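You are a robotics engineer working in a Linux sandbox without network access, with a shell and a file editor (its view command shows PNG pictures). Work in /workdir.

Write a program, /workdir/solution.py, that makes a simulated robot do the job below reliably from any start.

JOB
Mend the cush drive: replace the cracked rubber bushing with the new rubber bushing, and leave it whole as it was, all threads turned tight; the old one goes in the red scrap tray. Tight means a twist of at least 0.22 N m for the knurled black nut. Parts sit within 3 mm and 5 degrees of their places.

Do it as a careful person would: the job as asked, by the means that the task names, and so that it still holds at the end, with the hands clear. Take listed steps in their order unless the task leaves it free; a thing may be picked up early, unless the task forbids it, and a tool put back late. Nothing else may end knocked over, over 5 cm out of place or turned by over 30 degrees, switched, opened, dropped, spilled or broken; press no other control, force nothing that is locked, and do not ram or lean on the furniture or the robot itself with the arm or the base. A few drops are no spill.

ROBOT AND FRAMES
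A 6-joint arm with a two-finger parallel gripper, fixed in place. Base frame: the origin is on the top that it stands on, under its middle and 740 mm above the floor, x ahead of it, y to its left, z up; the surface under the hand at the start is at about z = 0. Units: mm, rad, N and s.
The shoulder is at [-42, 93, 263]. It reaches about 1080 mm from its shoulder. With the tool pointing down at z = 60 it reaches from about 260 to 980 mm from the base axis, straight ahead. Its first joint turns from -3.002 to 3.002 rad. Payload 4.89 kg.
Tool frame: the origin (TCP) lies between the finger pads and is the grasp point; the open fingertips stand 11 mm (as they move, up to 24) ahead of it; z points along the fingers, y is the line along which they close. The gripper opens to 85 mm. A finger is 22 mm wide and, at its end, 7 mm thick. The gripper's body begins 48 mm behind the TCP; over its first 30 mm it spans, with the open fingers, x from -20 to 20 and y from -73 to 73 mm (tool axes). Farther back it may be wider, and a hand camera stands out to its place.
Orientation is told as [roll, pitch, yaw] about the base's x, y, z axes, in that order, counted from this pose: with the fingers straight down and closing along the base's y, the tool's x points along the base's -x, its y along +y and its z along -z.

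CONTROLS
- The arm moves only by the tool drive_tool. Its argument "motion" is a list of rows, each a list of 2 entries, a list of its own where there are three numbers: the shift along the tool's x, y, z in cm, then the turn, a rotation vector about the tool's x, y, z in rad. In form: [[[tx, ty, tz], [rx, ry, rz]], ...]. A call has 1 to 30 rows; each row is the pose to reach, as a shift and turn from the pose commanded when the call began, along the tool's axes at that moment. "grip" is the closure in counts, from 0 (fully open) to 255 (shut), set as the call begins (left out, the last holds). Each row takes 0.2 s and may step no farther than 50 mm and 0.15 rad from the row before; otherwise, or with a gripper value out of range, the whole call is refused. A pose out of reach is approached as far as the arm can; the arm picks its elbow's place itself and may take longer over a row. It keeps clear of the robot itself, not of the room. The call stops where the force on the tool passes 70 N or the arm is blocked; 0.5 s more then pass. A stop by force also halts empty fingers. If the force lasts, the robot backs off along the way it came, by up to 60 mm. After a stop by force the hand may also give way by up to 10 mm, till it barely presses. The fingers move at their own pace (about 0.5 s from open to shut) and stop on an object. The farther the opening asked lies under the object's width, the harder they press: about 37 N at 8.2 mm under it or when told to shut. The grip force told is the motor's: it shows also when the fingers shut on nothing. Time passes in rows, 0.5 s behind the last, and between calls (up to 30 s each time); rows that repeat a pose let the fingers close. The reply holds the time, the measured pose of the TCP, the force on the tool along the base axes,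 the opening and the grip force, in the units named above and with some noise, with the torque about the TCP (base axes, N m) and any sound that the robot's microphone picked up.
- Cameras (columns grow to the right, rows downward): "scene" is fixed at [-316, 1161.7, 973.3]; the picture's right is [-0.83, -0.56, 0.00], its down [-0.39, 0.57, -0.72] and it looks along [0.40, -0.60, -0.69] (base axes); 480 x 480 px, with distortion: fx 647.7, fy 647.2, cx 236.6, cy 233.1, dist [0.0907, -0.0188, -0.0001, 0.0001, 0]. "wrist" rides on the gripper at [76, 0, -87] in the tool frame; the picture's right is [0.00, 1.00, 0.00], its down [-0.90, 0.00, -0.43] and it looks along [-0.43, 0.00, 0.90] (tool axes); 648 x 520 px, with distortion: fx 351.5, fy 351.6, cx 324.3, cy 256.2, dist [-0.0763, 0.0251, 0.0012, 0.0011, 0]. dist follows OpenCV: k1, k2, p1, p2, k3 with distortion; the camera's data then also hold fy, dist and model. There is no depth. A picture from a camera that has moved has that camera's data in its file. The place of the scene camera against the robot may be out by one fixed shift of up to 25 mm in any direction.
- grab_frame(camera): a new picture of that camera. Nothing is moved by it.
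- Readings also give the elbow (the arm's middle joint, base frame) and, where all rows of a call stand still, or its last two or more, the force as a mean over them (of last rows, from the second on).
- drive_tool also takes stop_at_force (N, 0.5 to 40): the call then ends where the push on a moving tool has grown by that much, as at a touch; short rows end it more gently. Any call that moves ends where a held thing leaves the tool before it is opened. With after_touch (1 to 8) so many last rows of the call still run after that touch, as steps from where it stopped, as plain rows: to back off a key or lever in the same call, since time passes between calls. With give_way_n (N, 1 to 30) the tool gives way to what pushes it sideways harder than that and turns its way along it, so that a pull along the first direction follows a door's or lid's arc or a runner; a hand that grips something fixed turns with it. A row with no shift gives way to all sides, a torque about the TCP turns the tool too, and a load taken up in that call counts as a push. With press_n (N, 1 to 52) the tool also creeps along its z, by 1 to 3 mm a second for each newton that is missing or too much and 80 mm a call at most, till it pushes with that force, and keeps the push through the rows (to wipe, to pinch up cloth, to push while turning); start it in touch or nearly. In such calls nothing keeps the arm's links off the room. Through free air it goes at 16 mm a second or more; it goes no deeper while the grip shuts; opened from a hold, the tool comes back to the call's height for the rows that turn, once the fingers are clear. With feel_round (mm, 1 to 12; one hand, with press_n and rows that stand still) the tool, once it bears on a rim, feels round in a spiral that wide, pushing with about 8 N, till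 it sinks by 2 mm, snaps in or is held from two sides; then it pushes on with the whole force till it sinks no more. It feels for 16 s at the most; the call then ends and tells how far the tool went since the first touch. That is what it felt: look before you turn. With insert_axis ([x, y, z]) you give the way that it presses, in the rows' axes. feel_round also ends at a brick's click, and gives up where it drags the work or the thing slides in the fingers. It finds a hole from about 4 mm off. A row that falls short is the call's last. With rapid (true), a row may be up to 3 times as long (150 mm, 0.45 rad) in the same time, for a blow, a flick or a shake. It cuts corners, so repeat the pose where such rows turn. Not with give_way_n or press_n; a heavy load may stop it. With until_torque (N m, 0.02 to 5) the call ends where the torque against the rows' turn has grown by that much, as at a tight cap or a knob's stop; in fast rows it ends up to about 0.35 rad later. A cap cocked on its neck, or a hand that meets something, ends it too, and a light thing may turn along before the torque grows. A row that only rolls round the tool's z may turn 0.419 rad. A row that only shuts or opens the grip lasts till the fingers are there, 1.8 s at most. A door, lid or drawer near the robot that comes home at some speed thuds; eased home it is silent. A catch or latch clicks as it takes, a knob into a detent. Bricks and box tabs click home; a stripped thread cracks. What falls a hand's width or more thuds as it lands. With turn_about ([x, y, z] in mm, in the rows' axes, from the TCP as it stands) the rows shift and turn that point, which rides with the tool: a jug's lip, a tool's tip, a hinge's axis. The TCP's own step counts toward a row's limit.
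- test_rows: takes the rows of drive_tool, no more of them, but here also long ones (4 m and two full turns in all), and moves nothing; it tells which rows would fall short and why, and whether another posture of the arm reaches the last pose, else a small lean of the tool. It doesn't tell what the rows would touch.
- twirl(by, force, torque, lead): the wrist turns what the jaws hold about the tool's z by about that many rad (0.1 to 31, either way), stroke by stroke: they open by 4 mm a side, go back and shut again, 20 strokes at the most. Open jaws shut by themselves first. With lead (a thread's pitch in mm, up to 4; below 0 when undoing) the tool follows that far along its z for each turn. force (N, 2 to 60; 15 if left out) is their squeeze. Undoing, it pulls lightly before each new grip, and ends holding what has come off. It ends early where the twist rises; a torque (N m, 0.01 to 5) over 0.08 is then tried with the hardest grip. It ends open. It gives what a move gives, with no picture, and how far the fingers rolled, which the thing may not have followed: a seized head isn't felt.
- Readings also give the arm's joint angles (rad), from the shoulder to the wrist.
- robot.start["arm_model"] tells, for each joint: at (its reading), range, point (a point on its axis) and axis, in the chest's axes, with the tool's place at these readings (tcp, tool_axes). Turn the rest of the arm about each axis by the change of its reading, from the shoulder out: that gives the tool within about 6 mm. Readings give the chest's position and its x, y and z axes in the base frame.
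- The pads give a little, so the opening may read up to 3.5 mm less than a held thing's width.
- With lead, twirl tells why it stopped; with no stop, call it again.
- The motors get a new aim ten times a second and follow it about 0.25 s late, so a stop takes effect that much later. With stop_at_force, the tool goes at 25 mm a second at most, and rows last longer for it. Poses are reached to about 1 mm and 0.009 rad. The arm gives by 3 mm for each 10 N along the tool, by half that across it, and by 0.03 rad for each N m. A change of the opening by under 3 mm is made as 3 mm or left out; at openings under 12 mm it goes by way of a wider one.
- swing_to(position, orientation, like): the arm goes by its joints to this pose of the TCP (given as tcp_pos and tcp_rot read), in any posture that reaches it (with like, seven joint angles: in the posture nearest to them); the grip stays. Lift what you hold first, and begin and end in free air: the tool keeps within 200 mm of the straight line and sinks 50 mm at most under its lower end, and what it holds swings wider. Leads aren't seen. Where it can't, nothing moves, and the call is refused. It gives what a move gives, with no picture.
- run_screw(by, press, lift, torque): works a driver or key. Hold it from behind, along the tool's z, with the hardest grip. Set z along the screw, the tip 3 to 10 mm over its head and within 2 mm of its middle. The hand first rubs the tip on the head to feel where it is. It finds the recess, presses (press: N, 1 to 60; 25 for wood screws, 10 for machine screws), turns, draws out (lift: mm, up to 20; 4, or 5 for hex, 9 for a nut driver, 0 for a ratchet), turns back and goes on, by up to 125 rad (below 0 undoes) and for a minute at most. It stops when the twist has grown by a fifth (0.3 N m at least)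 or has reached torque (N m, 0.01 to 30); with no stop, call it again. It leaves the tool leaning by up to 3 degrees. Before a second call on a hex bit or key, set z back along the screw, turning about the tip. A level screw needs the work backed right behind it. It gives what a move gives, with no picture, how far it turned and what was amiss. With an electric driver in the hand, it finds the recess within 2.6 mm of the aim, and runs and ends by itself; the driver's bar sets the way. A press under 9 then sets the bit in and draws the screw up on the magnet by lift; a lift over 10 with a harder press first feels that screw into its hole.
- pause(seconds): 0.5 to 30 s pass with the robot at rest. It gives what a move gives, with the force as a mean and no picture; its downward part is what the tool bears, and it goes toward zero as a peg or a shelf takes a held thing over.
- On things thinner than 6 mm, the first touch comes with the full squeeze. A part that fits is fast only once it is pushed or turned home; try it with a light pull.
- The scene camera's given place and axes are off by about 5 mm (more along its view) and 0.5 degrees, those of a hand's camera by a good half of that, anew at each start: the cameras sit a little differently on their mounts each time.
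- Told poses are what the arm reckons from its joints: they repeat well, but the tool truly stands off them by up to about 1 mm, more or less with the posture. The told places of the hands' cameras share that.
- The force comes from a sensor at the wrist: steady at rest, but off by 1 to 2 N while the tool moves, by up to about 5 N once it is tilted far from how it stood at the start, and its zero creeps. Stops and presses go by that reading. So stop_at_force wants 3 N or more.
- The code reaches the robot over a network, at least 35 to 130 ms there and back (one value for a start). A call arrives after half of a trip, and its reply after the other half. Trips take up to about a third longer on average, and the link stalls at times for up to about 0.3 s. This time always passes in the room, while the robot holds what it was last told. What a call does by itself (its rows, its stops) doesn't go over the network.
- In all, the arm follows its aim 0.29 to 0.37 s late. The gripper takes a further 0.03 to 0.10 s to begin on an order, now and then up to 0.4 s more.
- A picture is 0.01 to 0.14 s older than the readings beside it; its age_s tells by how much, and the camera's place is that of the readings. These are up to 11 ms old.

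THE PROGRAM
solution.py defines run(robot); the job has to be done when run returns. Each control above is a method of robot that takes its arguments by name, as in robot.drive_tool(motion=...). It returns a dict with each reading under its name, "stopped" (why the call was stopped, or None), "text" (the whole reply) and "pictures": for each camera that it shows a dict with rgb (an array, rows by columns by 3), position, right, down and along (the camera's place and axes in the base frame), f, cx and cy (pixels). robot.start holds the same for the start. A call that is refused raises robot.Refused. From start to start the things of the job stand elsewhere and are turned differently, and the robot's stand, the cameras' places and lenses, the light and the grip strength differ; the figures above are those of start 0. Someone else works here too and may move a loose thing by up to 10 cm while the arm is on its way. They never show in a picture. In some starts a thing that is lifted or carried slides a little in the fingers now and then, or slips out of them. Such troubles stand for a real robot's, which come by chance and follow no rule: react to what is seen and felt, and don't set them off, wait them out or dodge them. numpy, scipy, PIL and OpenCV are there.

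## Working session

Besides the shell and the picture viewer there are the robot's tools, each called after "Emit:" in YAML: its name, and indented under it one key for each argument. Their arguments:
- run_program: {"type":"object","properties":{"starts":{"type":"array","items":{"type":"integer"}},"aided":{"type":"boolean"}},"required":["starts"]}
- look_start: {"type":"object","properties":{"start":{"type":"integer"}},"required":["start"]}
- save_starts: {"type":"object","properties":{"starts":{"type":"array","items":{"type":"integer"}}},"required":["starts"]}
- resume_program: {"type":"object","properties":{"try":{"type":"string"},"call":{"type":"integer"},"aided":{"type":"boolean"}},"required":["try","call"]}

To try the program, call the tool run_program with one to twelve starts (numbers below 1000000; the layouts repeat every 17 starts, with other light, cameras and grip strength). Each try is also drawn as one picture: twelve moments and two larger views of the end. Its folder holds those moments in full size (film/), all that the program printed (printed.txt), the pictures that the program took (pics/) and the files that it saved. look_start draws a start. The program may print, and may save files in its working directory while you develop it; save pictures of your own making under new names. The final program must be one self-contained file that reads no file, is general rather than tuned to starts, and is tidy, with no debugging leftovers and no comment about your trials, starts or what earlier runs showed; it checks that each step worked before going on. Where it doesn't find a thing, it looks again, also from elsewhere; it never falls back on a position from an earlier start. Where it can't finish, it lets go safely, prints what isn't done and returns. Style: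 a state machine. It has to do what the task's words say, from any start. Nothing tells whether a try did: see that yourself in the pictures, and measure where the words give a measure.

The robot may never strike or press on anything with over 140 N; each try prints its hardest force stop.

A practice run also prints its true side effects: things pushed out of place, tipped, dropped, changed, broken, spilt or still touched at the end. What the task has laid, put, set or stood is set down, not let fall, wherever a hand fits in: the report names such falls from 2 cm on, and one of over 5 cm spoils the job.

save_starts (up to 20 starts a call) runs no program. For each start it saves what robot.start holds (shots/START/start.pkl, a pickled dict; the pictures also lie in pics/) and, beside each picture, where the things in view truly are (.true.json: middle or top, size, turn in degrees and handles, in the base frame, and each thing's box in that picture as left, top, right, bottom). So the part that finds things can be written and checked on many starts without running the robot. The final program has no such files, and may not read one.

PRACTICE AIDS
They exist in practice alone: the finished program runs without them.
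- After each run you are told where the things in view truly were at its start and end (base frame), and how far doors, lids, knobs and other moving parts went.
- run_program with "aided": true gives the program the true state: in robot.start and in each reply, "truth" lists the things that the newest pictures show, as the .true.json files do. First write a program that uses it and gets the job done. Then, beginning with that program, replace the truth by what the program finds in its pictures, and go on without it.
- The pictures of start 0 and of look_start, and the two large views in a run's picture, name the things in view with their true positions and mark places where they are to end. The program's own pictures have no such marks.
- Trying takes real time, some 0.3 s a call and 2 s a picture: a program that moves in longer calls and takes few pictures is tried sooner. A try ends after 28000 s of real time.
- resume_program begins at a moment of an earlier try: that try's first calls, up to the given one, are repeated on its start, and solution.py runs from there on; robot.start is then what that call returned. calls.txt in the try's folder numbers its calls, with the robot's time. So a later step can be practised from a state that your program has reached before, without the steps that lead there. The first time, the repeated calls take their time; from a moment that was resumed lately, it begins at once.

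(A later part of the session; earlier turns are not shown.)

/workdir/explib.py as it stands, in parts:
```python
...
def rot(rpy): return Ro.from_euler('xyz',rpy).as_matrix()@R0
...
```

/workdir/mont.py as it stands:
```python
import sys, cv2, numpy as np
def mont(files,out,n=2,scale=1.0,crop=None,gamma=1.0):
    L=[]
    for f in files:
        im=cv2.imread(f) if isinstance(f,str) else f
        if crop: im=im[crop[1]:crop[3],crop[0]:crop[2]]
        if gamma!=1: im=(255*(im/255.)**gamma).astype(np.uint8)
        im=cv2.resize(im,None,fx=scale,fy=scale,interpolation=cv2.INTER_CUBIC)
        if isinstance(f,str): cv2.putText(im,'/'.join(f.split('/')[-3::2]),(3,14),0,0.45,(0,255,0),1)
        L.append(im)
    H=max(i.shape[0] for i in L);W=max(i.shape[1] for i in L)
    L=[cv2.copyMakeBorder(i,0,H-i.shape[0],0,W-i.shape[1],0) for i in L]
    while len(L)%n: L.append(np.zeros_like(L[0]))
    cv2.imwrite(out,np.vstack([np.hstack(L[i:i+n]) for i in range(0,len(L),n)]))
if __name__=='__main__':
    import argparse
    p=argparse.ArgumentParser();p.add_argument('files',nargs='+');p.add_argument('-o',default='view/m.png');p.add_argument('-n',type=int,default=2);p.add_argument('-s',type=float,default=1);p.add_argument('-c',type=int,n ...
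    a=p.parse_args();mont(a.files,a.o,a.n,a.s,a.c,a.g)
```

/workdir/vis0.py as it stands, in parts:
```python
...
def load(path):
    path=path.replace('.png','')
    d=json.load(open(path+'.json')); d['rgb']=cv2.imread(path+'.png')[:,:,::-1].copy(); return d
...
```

View /workdir/view/a.png

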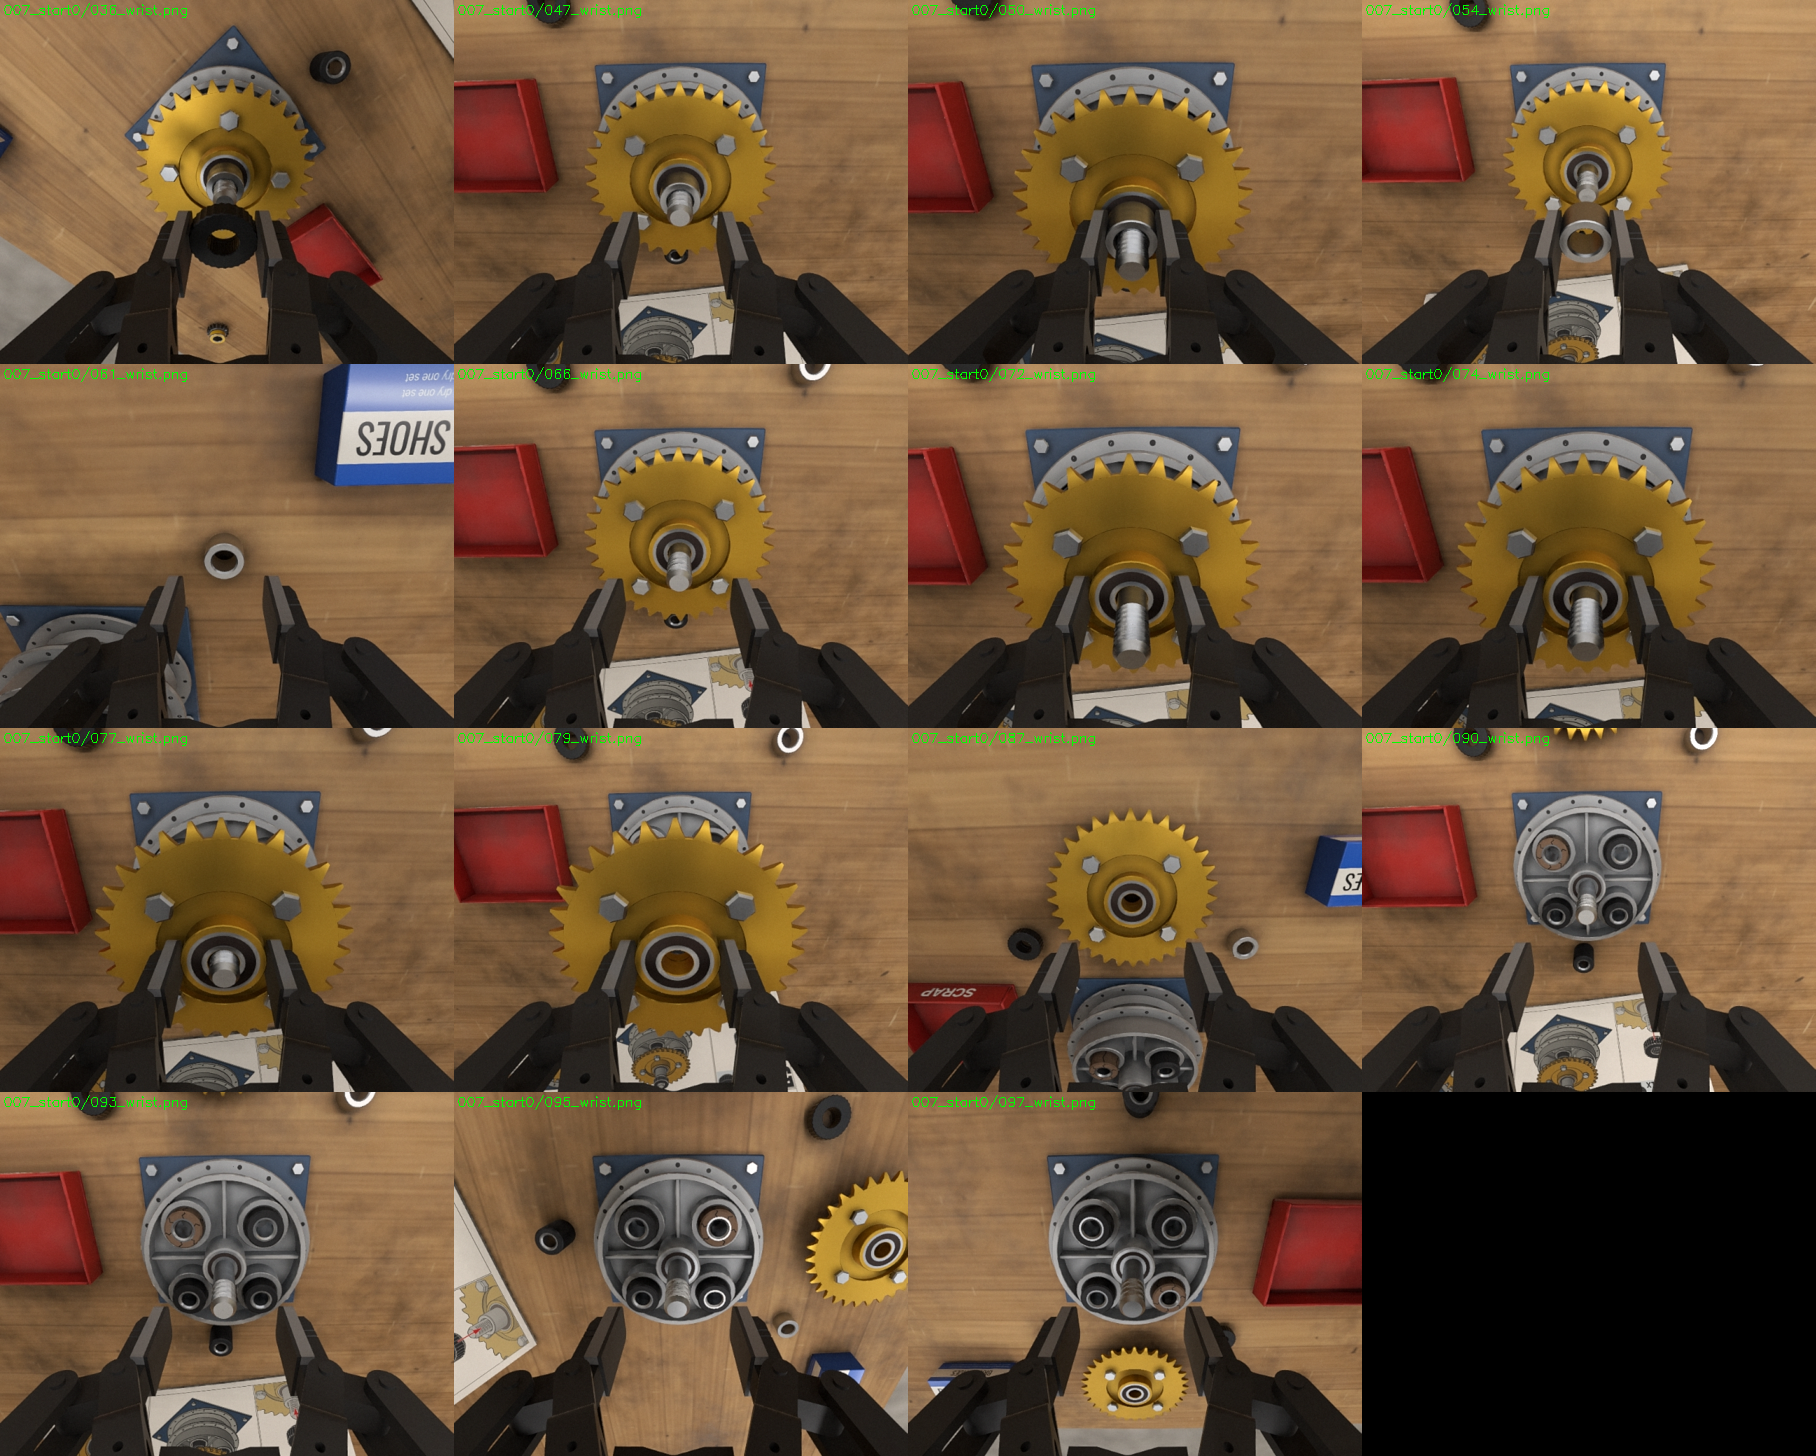

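View /workdir/view/b.png

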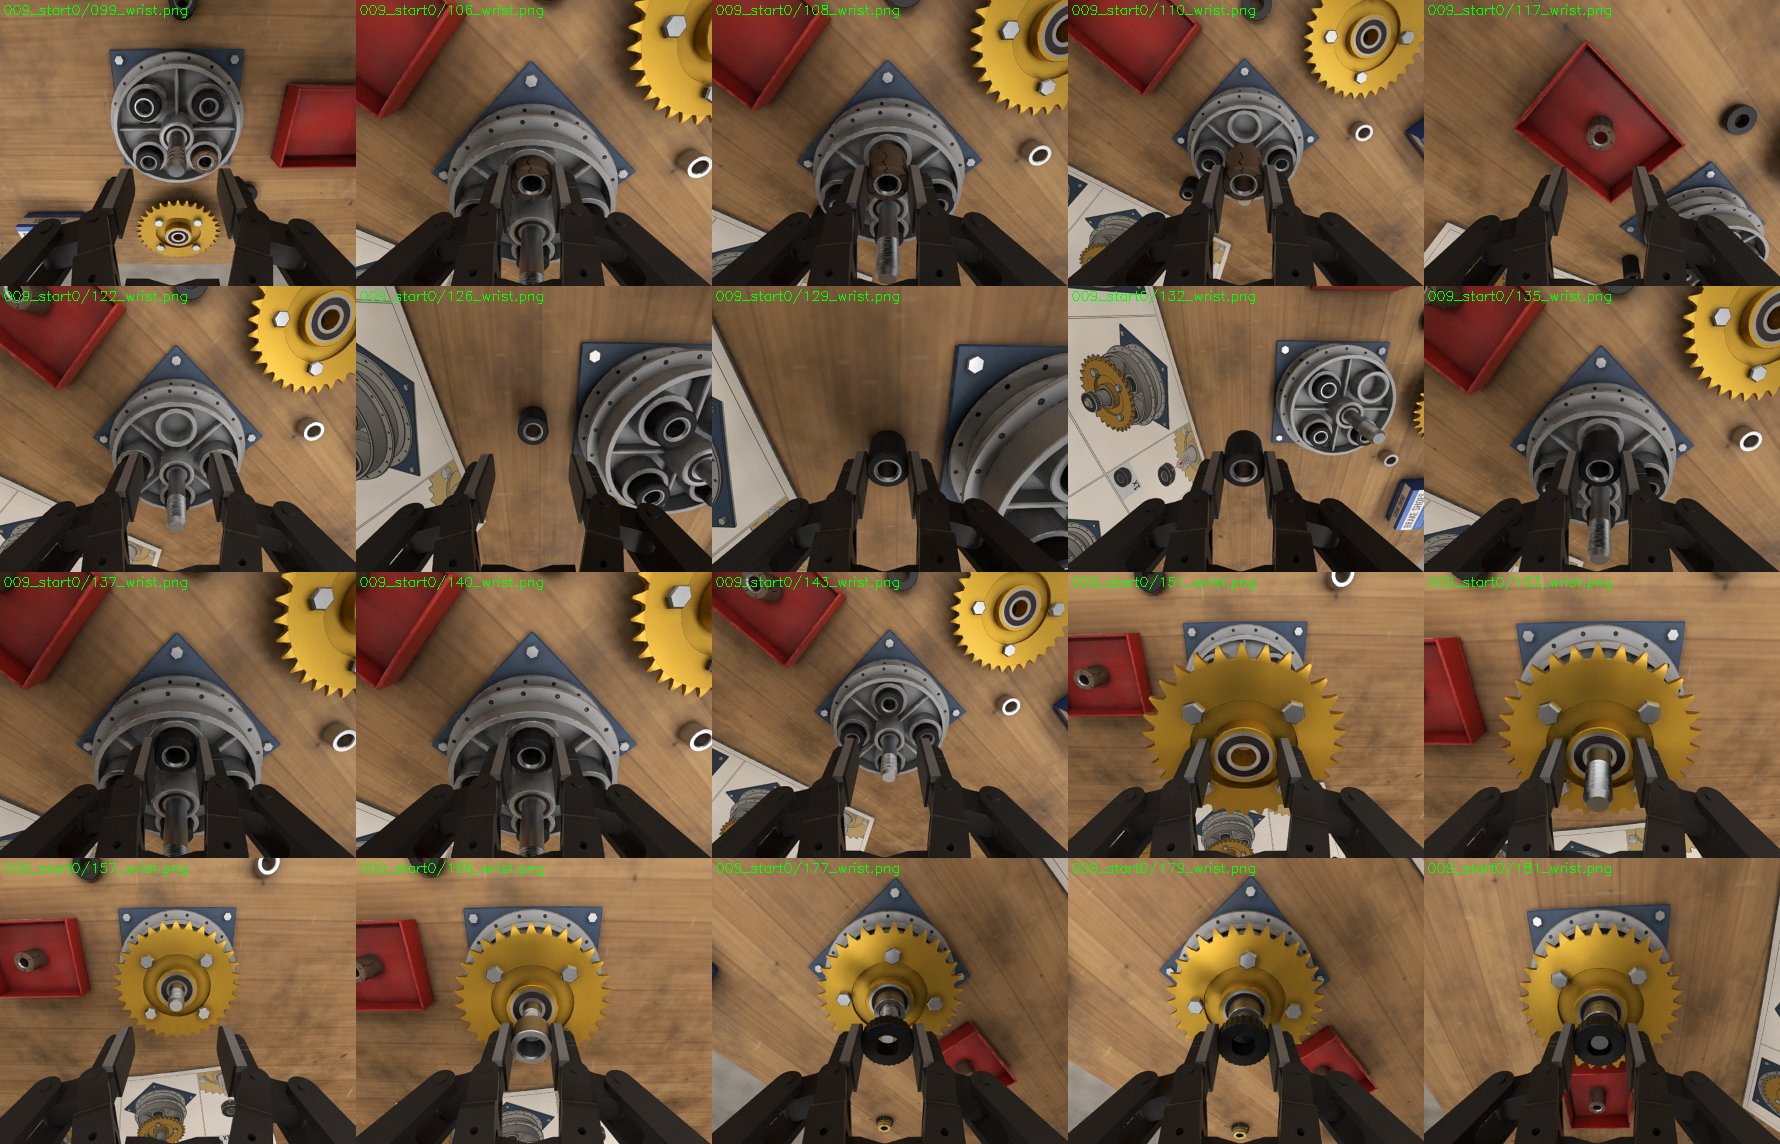

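```bash
cd /workdir && cat > /tmp/a.py <<'E'
import pickle, numpy as np, json, sys
sys.path.insert(0,'/workdir')
from explib import rot
np.set_printoptions(precision=2,suppress=True,linewidth=170)
for s in list(range(0,22))+[34,35,51]:
    d=pickle.load(open(f'shots/{s}/start.pkl','rb'))
    w=d['pictures']['wrist']; R=rot(d['tcp_rot']); p=np.array(d['tcp_pos'])
    sc=d['pictures']['scene']
    T={t['name']:t for f in ('scene','wrist') for t in json.load(open(f'shots/{s}/pics/000_{f}.true.json'))['things']}
    c=T['gold sprocket carrier']
    print(s,R.T@(np.array(w['position'])-p),R.T@np.array(w['along']),w['rgb'].shape[:2],w['f'],'|',sc['rgb'].shape[:2],sc['f'],'|',p,c['centre'][:2],c['yaw'])
print(d.keys()); print({k:v for k,v in w.items() if k!='rgb'})
E
python3 /tmp/a.py; python3 mont.py shots/{1,2,3,4,5,6,7,8,9,10,11,12}/pics/000_wrist.png -n 4 -s 0.6 -o view/a.png
```

```text
0 [ 76.1    0.72 -87.2 ] [-0.43 -0.    0.9 ] (520, 648) 351.5 | (480, 480) 647.7 | [353.3 521.4 354.1] [155.0, 600.0] -90.0
1 [ 76.8  -0.1 -87.3] [-0.43  0.    0.9 ] (520, 648) 351.5 | (480, 480) 495.4 | [ 200.4 -424.4  362.5] [534.0, -315.0] -45.0
2 [ 76.    0.  -86.8] [-0.43 -0.    0.9 ] (520, 648) 351.5 | (480, 480) 647.7 | [  -4.8 -539.5  365. ] [392.0, -456.0] -45.0
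3 [ 76.57   0.15 -86.85] [-0.43  0.    0.9 ] (520, 648) 351.5 | (480, 480) 586.9 | [429.5 -78.6 325. ] [534.0, -315.0] -45.0
4 [ 75.7   0.1 -86.9] [-0.43 -0.    0.9 ] (520, 648) 351.5 | (480, 480) 470.9 | [ 458.8 -308.2  353.2] [491.0, -357.0] 135.0
5 [ 76.43  -0.65 -87.55] [-0.43 -0.    0.9 ] (520, 648) 351.5 | (480, 480) 461.7 | [558.6 293.8 329.5] [600.0, -145.0] 0.0
6 [ 76.43  -0.35 -87.15] [-0.43 -0.    0.9 ] (520, 648) 351.5 | (480, 480) 647.7 | [ 552.5 -216.2  368.9] [456.0, -392.0] 135.0
7 [ 76.2    0.95 -87.3 ] [-0.43 -0.    0.9 ] (520, 648) 351.5 | (480, 480) 647.7 | [ 361.7 -339.7  330.3] [421.0, -357.0] 135.0
8 [ 76.9    0.53 -87.1 ] [-0.43  0.    0.9 ] (520, 648) 351.5 | (480, 480) 538.6 | [ 463.6 -183.6  424.4] [421.0, -357.0] 135.0
9 [ 76.53  -0.35 -87.25] [-0.43 -0.    0.9 ] (520, 648) 351.5 | (480, 480) 647.7 | [581.3  65.3 340.3] [534.0, -315.0] -45.0
10 [ 76.17  -0.4  -87.05] [-0.43  0.    0.9 ] (520, 648) 351.5 | (480, 480) 541.5 | [372.4 220.8 340.8] [600.0, -55.0] -180.0
11 [ 75.9   -0.53 -87.4 ] [-0.43  0.    0.9 ] (520, 648) 351.5 | (480, 480) 460.9 | [525.4 106.2 335.6] [600.0, 95.0] 180.0
12 [ 76.1    0.35 -87.2 ] [-0.43 -0.    0.9 ] (520, 648) 351.5 | (480, 480) 506.3 | [ 217.6 -518.9  423.2] [491.0, -357.0] 135.0
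13 [ 76.4   0.6 -87.2] [-0.43  0.    0.9 ] (520, 648) 351.5 | (480, 480) 450.7 | [255.9 554.9 372.5] [155.0, 600.0] -90.0
14 [ 76.5    0.78 -87.1 ] [-0.43 -0.    0.9 ] (520, 648) 351.5 | (480, 480) 523.9 | [407.4 241.8 401.4] [357.0, 491.0] -135.0
15 [ 76.8  -0.3 -87.1] [-0.43  0.    0.9 ] (520, 648) 351.5 | (480, 480) 448.0 | [ 222.  -558.1  319.8] [527.0, -322.0] 135.0
16 [ 75.9   0.5 -87.1] [-0.43  0.    0.9 ] (520, 648) 351.5 | (480, 480) 570.7 | [352.7 478.7 368.4] [205.0, 550.0] -90.0
17 [ 76.88  -0.65 -87.35] [-0.43 -0.    0.9 ] (520, 648) 351.5 | (480, 480) 647.7 | [383.5 428.5 358. ] [155.0, 600.0] -90.0
18 [ 76.1   0.7 -87.1] [-0.43  0.    0.9 ] (520, 648) 351.5 | (480, 480) 464.3 | [ 166.4 -494.8  405.7] [534.0, -315.0] -45.0
19 [ 76.3  -0.7 -87. ] [-0.43 -0.    0.9 ] (520, 648) 351.5 | (480, 480) 644.5 | [ -17.  -560.4  341.4] [392.0, -456.0] -45.0
20 [ 76.59  -0.8  -87.31] [-0.43  0.    0.9 ] (520, 648) 351.5 | (480, 480) 505.5 | [  99.7 -525.2  315.6] [534.0, -315.0] -45.0
21 [ 76.    0.7 -87. ] [-0.43  0.    0.9 ] (520, 648) 351.5 | (480, 480) 440.9 | [625.1 -17.9 357.1] [492.0, -357.0] 135.0
34 [ 76.7   0.  -87.2] [-0.43 -0.    0.9 ] (520, 648) 351.5 | (480, 480) 494.3 | [ 22.1 563.9 373.4] [155.0, 600.0] -90.0
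35 [ 76.5  -0.4 -87.2] [-0.43 -0.    0.9 ] (520, 648) 351.5 | (480, 480) 647.7 | [ 418.8 -436.6  400.3] [534.0, -315.0] -45.0
51 [ 76.8   0.2 -86.8] [-0.43  0.    0.9 ] (520, 648) 351.5 | (480, 480) 505.1 | [314.3 553.6 382.6] [155.0, 600.0] -90.0
dict_keys(['stopped', 'text', 'clock', 'tcp_pos', 'tcp_rot', 'contact_force', 'torque', 'width', 'finger_force', 'joint angles', 'elbow', 'chest position', 'chest axes', 'pictures', 'arm_model'])
{'position': array([237.5, 553.8, 469.4]), 'right': array([0., 1., 0.]), 'down': array([ 0.9 , -0.  ,  0.43]), 'along': array([ 0.43,  0.  , -0.9 ]), 'f': 351.5, 'cx': 324.3, 'cy': 256.2, 'fy': 351.6, 'dist': array([-0.08,  0.03,  0.  ,  0.  ,  0.  ]), 'model': 'radial', 'age_s': 0.014}
```

View /workdir/view/a.png

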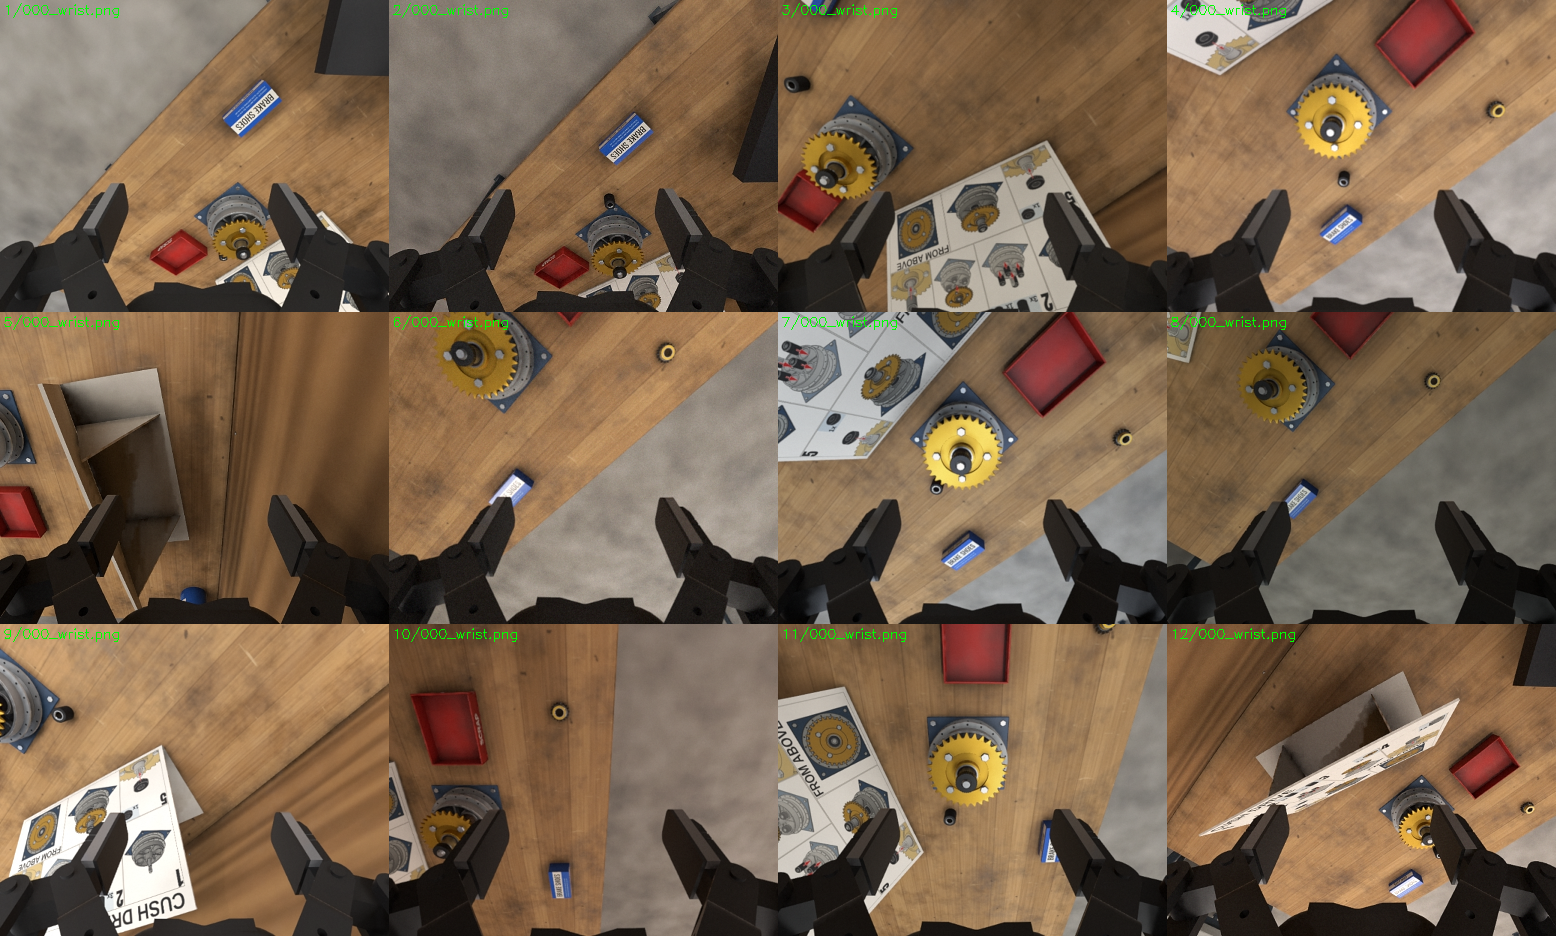

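```bash
cd /workdir && cut -c1-230 runs/013_start0/printed.txt | tail -42; ls runs/013_start0; cut -c1-230 runs/010_start0/printed.txt | tail -24
```

```text
go [155.3 600.6 148.5] -1.61 {'grip': 118} -> t231.2 p[155.3, 601.7, 147.4] r[0.001, -0.005, -1.606] F[0.3, -0.4, -0.1] T[0.08, 0.02, 0.02] w45.6 
go [155.3 600.6 148.5] 3.99 {} -> t234.8 p[155.2, 601.9, 147.1] r[0.004, -0.003, -2.29] F[0.5, -0.7, 0.3] T[0.11, 0.06, 0.02] w45.6 
go [155.4 600.8 148.5] 3.99 {} -> t235.8 p[155.8, 600.8, 147.7] r[0.003, -0.003, -2.292] F[0.4, -0.4, -0.1] T[0.08, 0.05, 0.02] w45.6 
go [155.4 600.8 147.2] -1.61 {'grip': 255, 'until_torque': 0.12} -> t240.5 p[155.2, 601.0, 146.8] r[-0.002, 0.004, -1.611] F[-0.6, 2.9, -0.1] T[0.0, 0.01, 0.04] w32.8 
go [155.4 600.8 147.2] 3.99 {'grip': 118} -> t244.4 p[155.9, 600.5, 147.5] r[0.001, 0.002, -2.285] F[0.3, 0.2, -0.3] T[-0.03, 0.04, 0.01] w46.0 
go [155.4 600.8 145.8] -1.61 {'grip': 255, 'until_torque': 0.12} -> t248.8 p[155.3, 600.8, 146.4] r[-0.004, 0.0, -1.609] F[-1.1, 3.3, 0.1] T[0.04, 0.02, 0.04] w33.6 
go [155.4 600.8 145.8] 3.99 {'grip': 118} -> t252.8 p[155.4, 600.5, 145.9] r[0.0, -0.001, -2.288] F[0.8, 0.2, -0.2] T[-0.01, 0.1, 0.0] w45.1 
go [155.4 600.8 144.5] -1.61 {'grip': 255, 'until_torque': 0.12} -> t257.9 p[155.2, 600.4, 144.3] r[0.002, -0.002, -1.611] F[0.4, -0.6, -0.1] T[0.03, 0.03, 0.05] w34.0 
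go [155.4 600.8 144.5] 4.0 {'grip': 118} -> t261.9 p[155.6, 600.5, 144.1] r[0.003, -0.004, -2.29] F[-0.1, 0.4, -0.3] T[-0.03, -0.03, 0.01] w45.6 
go [155.4 600.8 143.1] -1.6 {'grip': 255, 'until_torque': 0.12} -> t267.1 p[155.2, 600.5, 143.2] r[-0.001, -0.002, -1.602] F[0.4, -0.7, -0.6] T[0.05, -0.01, 0.05] w32.8 
go [155.4 600.8 143.1] 3.99 {'grip': 118} -> t271.0 p[155.4, 600.3, 143.1] r[0.002, -0.003, -2.295] F[-0.2, 0.4, -0.4] T[-0.03, -0.04, 0.02] w46.0 
go [155.4 600.8 141.8] -1.61 {'grip': 255, 'until_torque': 0.12} -> t276.6 p[155.3, 600.4, 141.7] r[-0.001, -0.002, -1.613] F[0.4, -0.8, -0.8] T[0.07, 0.06, 0.04] w33.6 
go [155.4 600.8 141.8] 3.99 {'grip': 118} -> t280.5 p[155.9, 601.1, 141.5] r[0.002, -0.004, -2.29] F[-0.2, -0.6, -0.5] T[0.09, -0.04, 0.01] w45.1 
go [155.4 600.8 140.5] -1.61 {'grip': 255, 'until_torque': 0.12} -> t285.1 p[155.2, 600.2, 140.6] r[-0.002, -0.002, -1.373] F[0.5, -2.8, 0.4] T[0.04, 0.01, -0.02] w33.6 ['stopped in row 15: the torque grew by the amount asked; the
     knurled black nut [155.0, 600.0, 124.0] -70.0 0
go [155.2 600.2 140.6] 2.19 {'grip': 118} -> t288.2 p[155.4, 601.7, 140.4] r[0.002, 0.0, 2.196] F[0.2, 0.5, -0.8] T[-0.04, 0.01, 0.01] w45.1 
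     knurled black nut [155.0, 600.0, 124.0] -70.0 0
go [155.2 600.2 140.6] 2.19 {'grip': 255} -> t290.1 p[154.4, 601.3, 140.8] r[0.002, 0.002, 2.197] F[0.32, 0.1, -0.62] T[-0.01, 0.06, 0.02] w32.8 
go [155.2 600.2 140.6] 2.11 {} -> t291.4 p[154.5, 601.4, 140.7] r[0.0, 0.002, 2.115] F[0.49, 0.11, 0.07] T[-0.07, 0.03, 0.15] w32.8 
go [155.2 600.2 140.6] 2.03 {} -> t292.9 p[154.5, 601.5, 140.7] r[0.0, 0.002, 2.042] F[0.97, 0.76, -0.23] T[0.07, -0.11, 0.26] w32.8 
     knurled black nut [155.0, 600.0, 124.0] -78.0 0
go [155.2 600.2 140.6] 1.95 {} -> t294.4 p[154.7, 601.2, 140.7] r[0.0, 0.0, 1.969] F[0.21, 0.62, -0.18] T[0.13, -0.11, 0.37] w33.2 
go [155.2 600.2 140.6] 1.87 {} -> t295.7 p[154.8, 601.4, 140.7] r[0.0, 0.0, 1.89] F[0.53, 0.3, -0.32] T[0.0, 0.11, 0.44] w33.2 
     knurled black nut [155.0, 600.0, 124.0] -82.0 0
go [155.2 600.2 140.6] 1.79 {} -> t297.2 p[154.9, 601.4, 140.6] r[0.002, -0.002, 1.808] F[0.49, 0.15, -0.18] T[0.07, -0.12, 0.42] w33.6 
go [155.2 600.2 140.6] 1.71 {} -> t298.5 p[154.9, 601.5, 140.5] r[0.002, -0.002, 1.721] F[0.88, 0.54, -0.33] T[0.0, -0.08, 0.3] w34.0 
     knurled black nut [155.0, 600.0, 124.0] -82.0 0
go [155.2 600.2 140.6] 1.63 {} -> t300.0 p[155.0, 601.3, 140.3] r[0.0, -0.002, 1.642] F[0.54, 0.27, -0.09] T[-0.02, 0.14, 0.18] w33.6 
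go [155.2 600.2 140.6] 1.55 {} -> t301.4 p[155.1, 601.3, 140.3] r[0.0, -0.002, 1.56] F[0.67, 0.34, -0.51] T[-0.03, 0.14, 0.09] w33.6 
     knurled black nut [155.0, 600.0, 124.0] -82.0 0
go [155.2 600.2 140.6] 1.47 {} -> t302.8 p[155.2, 601.3, 140.3] r[0.0, -0.001, 1.484] F[0.62, 0.31, -0.59] T[-0.03, 0.09, 0.13] w32.8 
go [155.2 600.2 140.6] 1.39 {} -> t304.2 p[155.3, 601.4, 140.3] r[0.0, -0.002, 1.412] F[0.99, 0.3, -0.19] T[0.07, 0.21, 0.38] w32.8 
     knurled black nut [155.0, 600.0, 124.0] -82.0 0
go [155.2 600.2 140.6] 1.31 {} -> t305.6 p[155.4, 601.0, 140.1] r[0.0, -0.004, 1.333] F[1.62, 0.03, -0.45] T[0.08, 0.01, 0.44] w33.6 
go [155.2 600.2 140.6] 1.23 {} -> t307.0 p[155.4, 601.0, 140.0] r[0.0, -0.003, 1.25] F[0.76, 0.27, -0.33] T[-0.1, -0.22, 0.31] w33.6 
     knurled black nut [155.0, 600.0, 124.0] -82.0 0
go [155.2 600.2 140.6] 1.15 {} -> t308.4 p[155.5, 601.0, 139.9] r[0.0, -0.003, 1.161] F[0.57, -0.12, -0.25] T[0.02, -0.06, 0.3] w34.0 
go [155.2 600.2 140.6] 1.07 {} -> t309.8 p[155.5, 600.8, 140.0] r[0.002, -0.003, 1.084] F[0.46, -0.43, -0.52] T[0.0, -0.13, 0.15] w33.6 
     knurled black nut [155.0, 600.0, 124.0] -82.0 0
go [155.2 600.2 140.6] 1.07 {'grip': 118} -> t311.1 p[155.5, 600.9, 140.0] r[0.002, -0.004, 1.073] F[-0.05, -0.33, -0.64] T[0.05, -0.01, 0.01] w45.6 
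go [155.2 600.2 200. ] 1.07 {} -> t312.2 p[155.0, 601.0, 200.4] r[0.002, -0.004, 1.073] F[-0.2, -0.3, -1.1] T[0.06, -0.04, -0.01] w45.6 
refused row 1 steps farther than a row can; nothing moved
calls.txt
film
film.png
pics
printed.txt
solution.py
go [155.1 601.4 137.5] -1.48 {} -> t296.0 p[155.1, 601.4, 137.5] r[-0.005, 0.002, -1.473] F[0.2, -0.4, 0.1] T[0.09, -0.03, 0.04] w33.2 
go [155.1 601.4 137.5] -1.52 {} -> t297.1 p[155.2, 601.5, 137.5] r[-0.004, 0.001, -1.508] F[0.3, 0.0, -0.1] T[0.16, -0.16, 0.03] w32.8 
go [155.1 601.4 137.5] -1.56 {} -> t298.3 p[155.2, 601.5, 137.5] r[-0.004, 0.002, -1.55] F[0.0, -0.1, -0.2] T[0.06, -0.15, 0.19] w32.8 
go [155.1 601.4 137.5] -1.6 {} -> t299.4 p[155.3, 601.5, 137.5] r[-0.004, 0.003, -1.587] F[0.5, -0.1, 0.0] T[0.01, -0.13, 0.24] w32.8 
go [155.1 601.4 137.5] -1.64 {} -> t300.6 p[155.3, 601.5, 137.4] r[-0.004, 0.002, -1.623] F[0.4, 0.5, -0.6] T[-0.02, -0.04, 0.36] w32.8 
go [155.1 601.4 137.5] -1.68 {} -> t301.8 p[155.4, 601.6, 137.4] r[-0.003, 0.003, -1.662] F[0.6, 0.2, -0.3] T[0.01, -0.02, 0.45] w32.8 
go [155.1 601.4 137.5] -1.72 {} -> t302.9 p[155.4, 601.4, 137.4] r[-0.005, -0.002, -1.698] F[1.1, 0.4, 0.3] T[-0.1, -0.05, 0.52] w32.8 
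     knurled black nut [155.0, 600.0, 124.0] -80.0 0
go [155.1 601.4 137.5] -1.72 {'grip': 118} -> t304.2 p[155.4, 601.4, 137.4] r[-0.005, 0.0, -1.712] F[0.26, 0.55, 0.12] T[-0.04, 0.02, 0.02] w46.0 
     knurled black nut [155.0, 600.0, 124.0] -80.0 0
go [155.1 601.4 137.5] -1.72 {'grip': 255} -> t306.1 p[155.4, 601.4, 137.5] r[-0.004, -0.002, -1.709] F[0.32, 0.36, 0.33] T[0.02, 0.05, 0.25] w33.2 
go [155.1 601.4 137.5] -1.7 {} -> t307.3 p[155.4, 601.4, 137.5] r[-0.004, -0.002, -1.7] F[-0.1, 0.3, 0.0] T[-0.05, -0.07, -0.1] w32.8 
go [155.1 601.4 137.5] -1.68 {} -> t308.5 p[155.4, 601.4, 137.5] r[-0.002, -0.002, -1.677] F[-0.6, 0.2, -0.3] T[0.03, 0.0, -0.17] w32.8 
go [155.1 601.4 137.5] -1.66 {} -> t309.6 p[155.4, 601.4, 137.5] r[-0.002, -0.002, -1.663] F[0.5, 0.0, -0.2] T[0.03, 0.06, -0.11] w32.8 
go [155.1 601.4 137.5] -1.64 {} -> t310.8 p[155.3, 601.4, 137.5] r[-0.002, -0.002, -1.646] F[-0.4, 0.3, -0.2] T[0.0, 0.15, -0.28] w32.8 
go [155.1 601.4 137.5] -1.62 {} -> t311.9 p[155.3, 601.4, 137.4] r[-0.002, -0.002, -1.623] F[-0.5, -0.4, -0.6] T[0.16, -0.09, -0.36] w32.8 
go [155.1 601.4 137.5] -1.6 {} -> t313.1 p[155.3, 601.4, 137.4] r[-0.002, -0.001, -1.602] F[0.1, 0.2, -0.9] T[0.07, 0.19, -0.26] w32.8 
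go [155.1 601.4 137.5] -1.58 {} -> t314.2 p[155.2, 601.4, 137.4] r[-0.001, -0.002, -1.579] F[-0.7, 0.3, -0.4] T[0.11, -0.32, -0.23] w32.8 
go [155.1 601.4 137.5] -1.56 {} -> t315.4 p[155.2, 601.4, 137.3] r[-0.002, -0.002, -1.555] F[0.3, -0.2, 0.1] T[0.01, 0.31, -0.09] w32.8 
go [155.1 601.4 137.5] -1.54 {} -> t316.5 p[155.2, 601.4, 137.3] r[-0.002, -0.002, -1.539] F[-0.1, 0.2, -0.5] T[0.11, -0.31, -0.12] w32.8 
go [155.1 601.4 137.5] -1.52 {} -> t317.7 p[155.2, 601.4, 137.3] r[-0.002, -0.002, -1.513] F[0.6, -0.1, -0.5] T[0.12, -0.2, -0.04] w32.8 
go [155.1 601.4 137.5] -1.5 {} -> t318.8 p[155.1, 601.4, 137.3] r[-0.002, -0.002, -1.494] F[1.6, 0.9, -0.8] T[0.08, 0.15, -0.02] w32.8 
go [155.1 601.4 137.5] -1.48 {} -> t320.0 p[155.1, 601.4, 137.3] r[-0.002, -0.002, -1.476] F[0.2, 0.1, -0.2] T[0.01, -0.25, 0.02] w32.8 
     knurled black nut [155.0, 600.0, 124.0] -71.0 0
```

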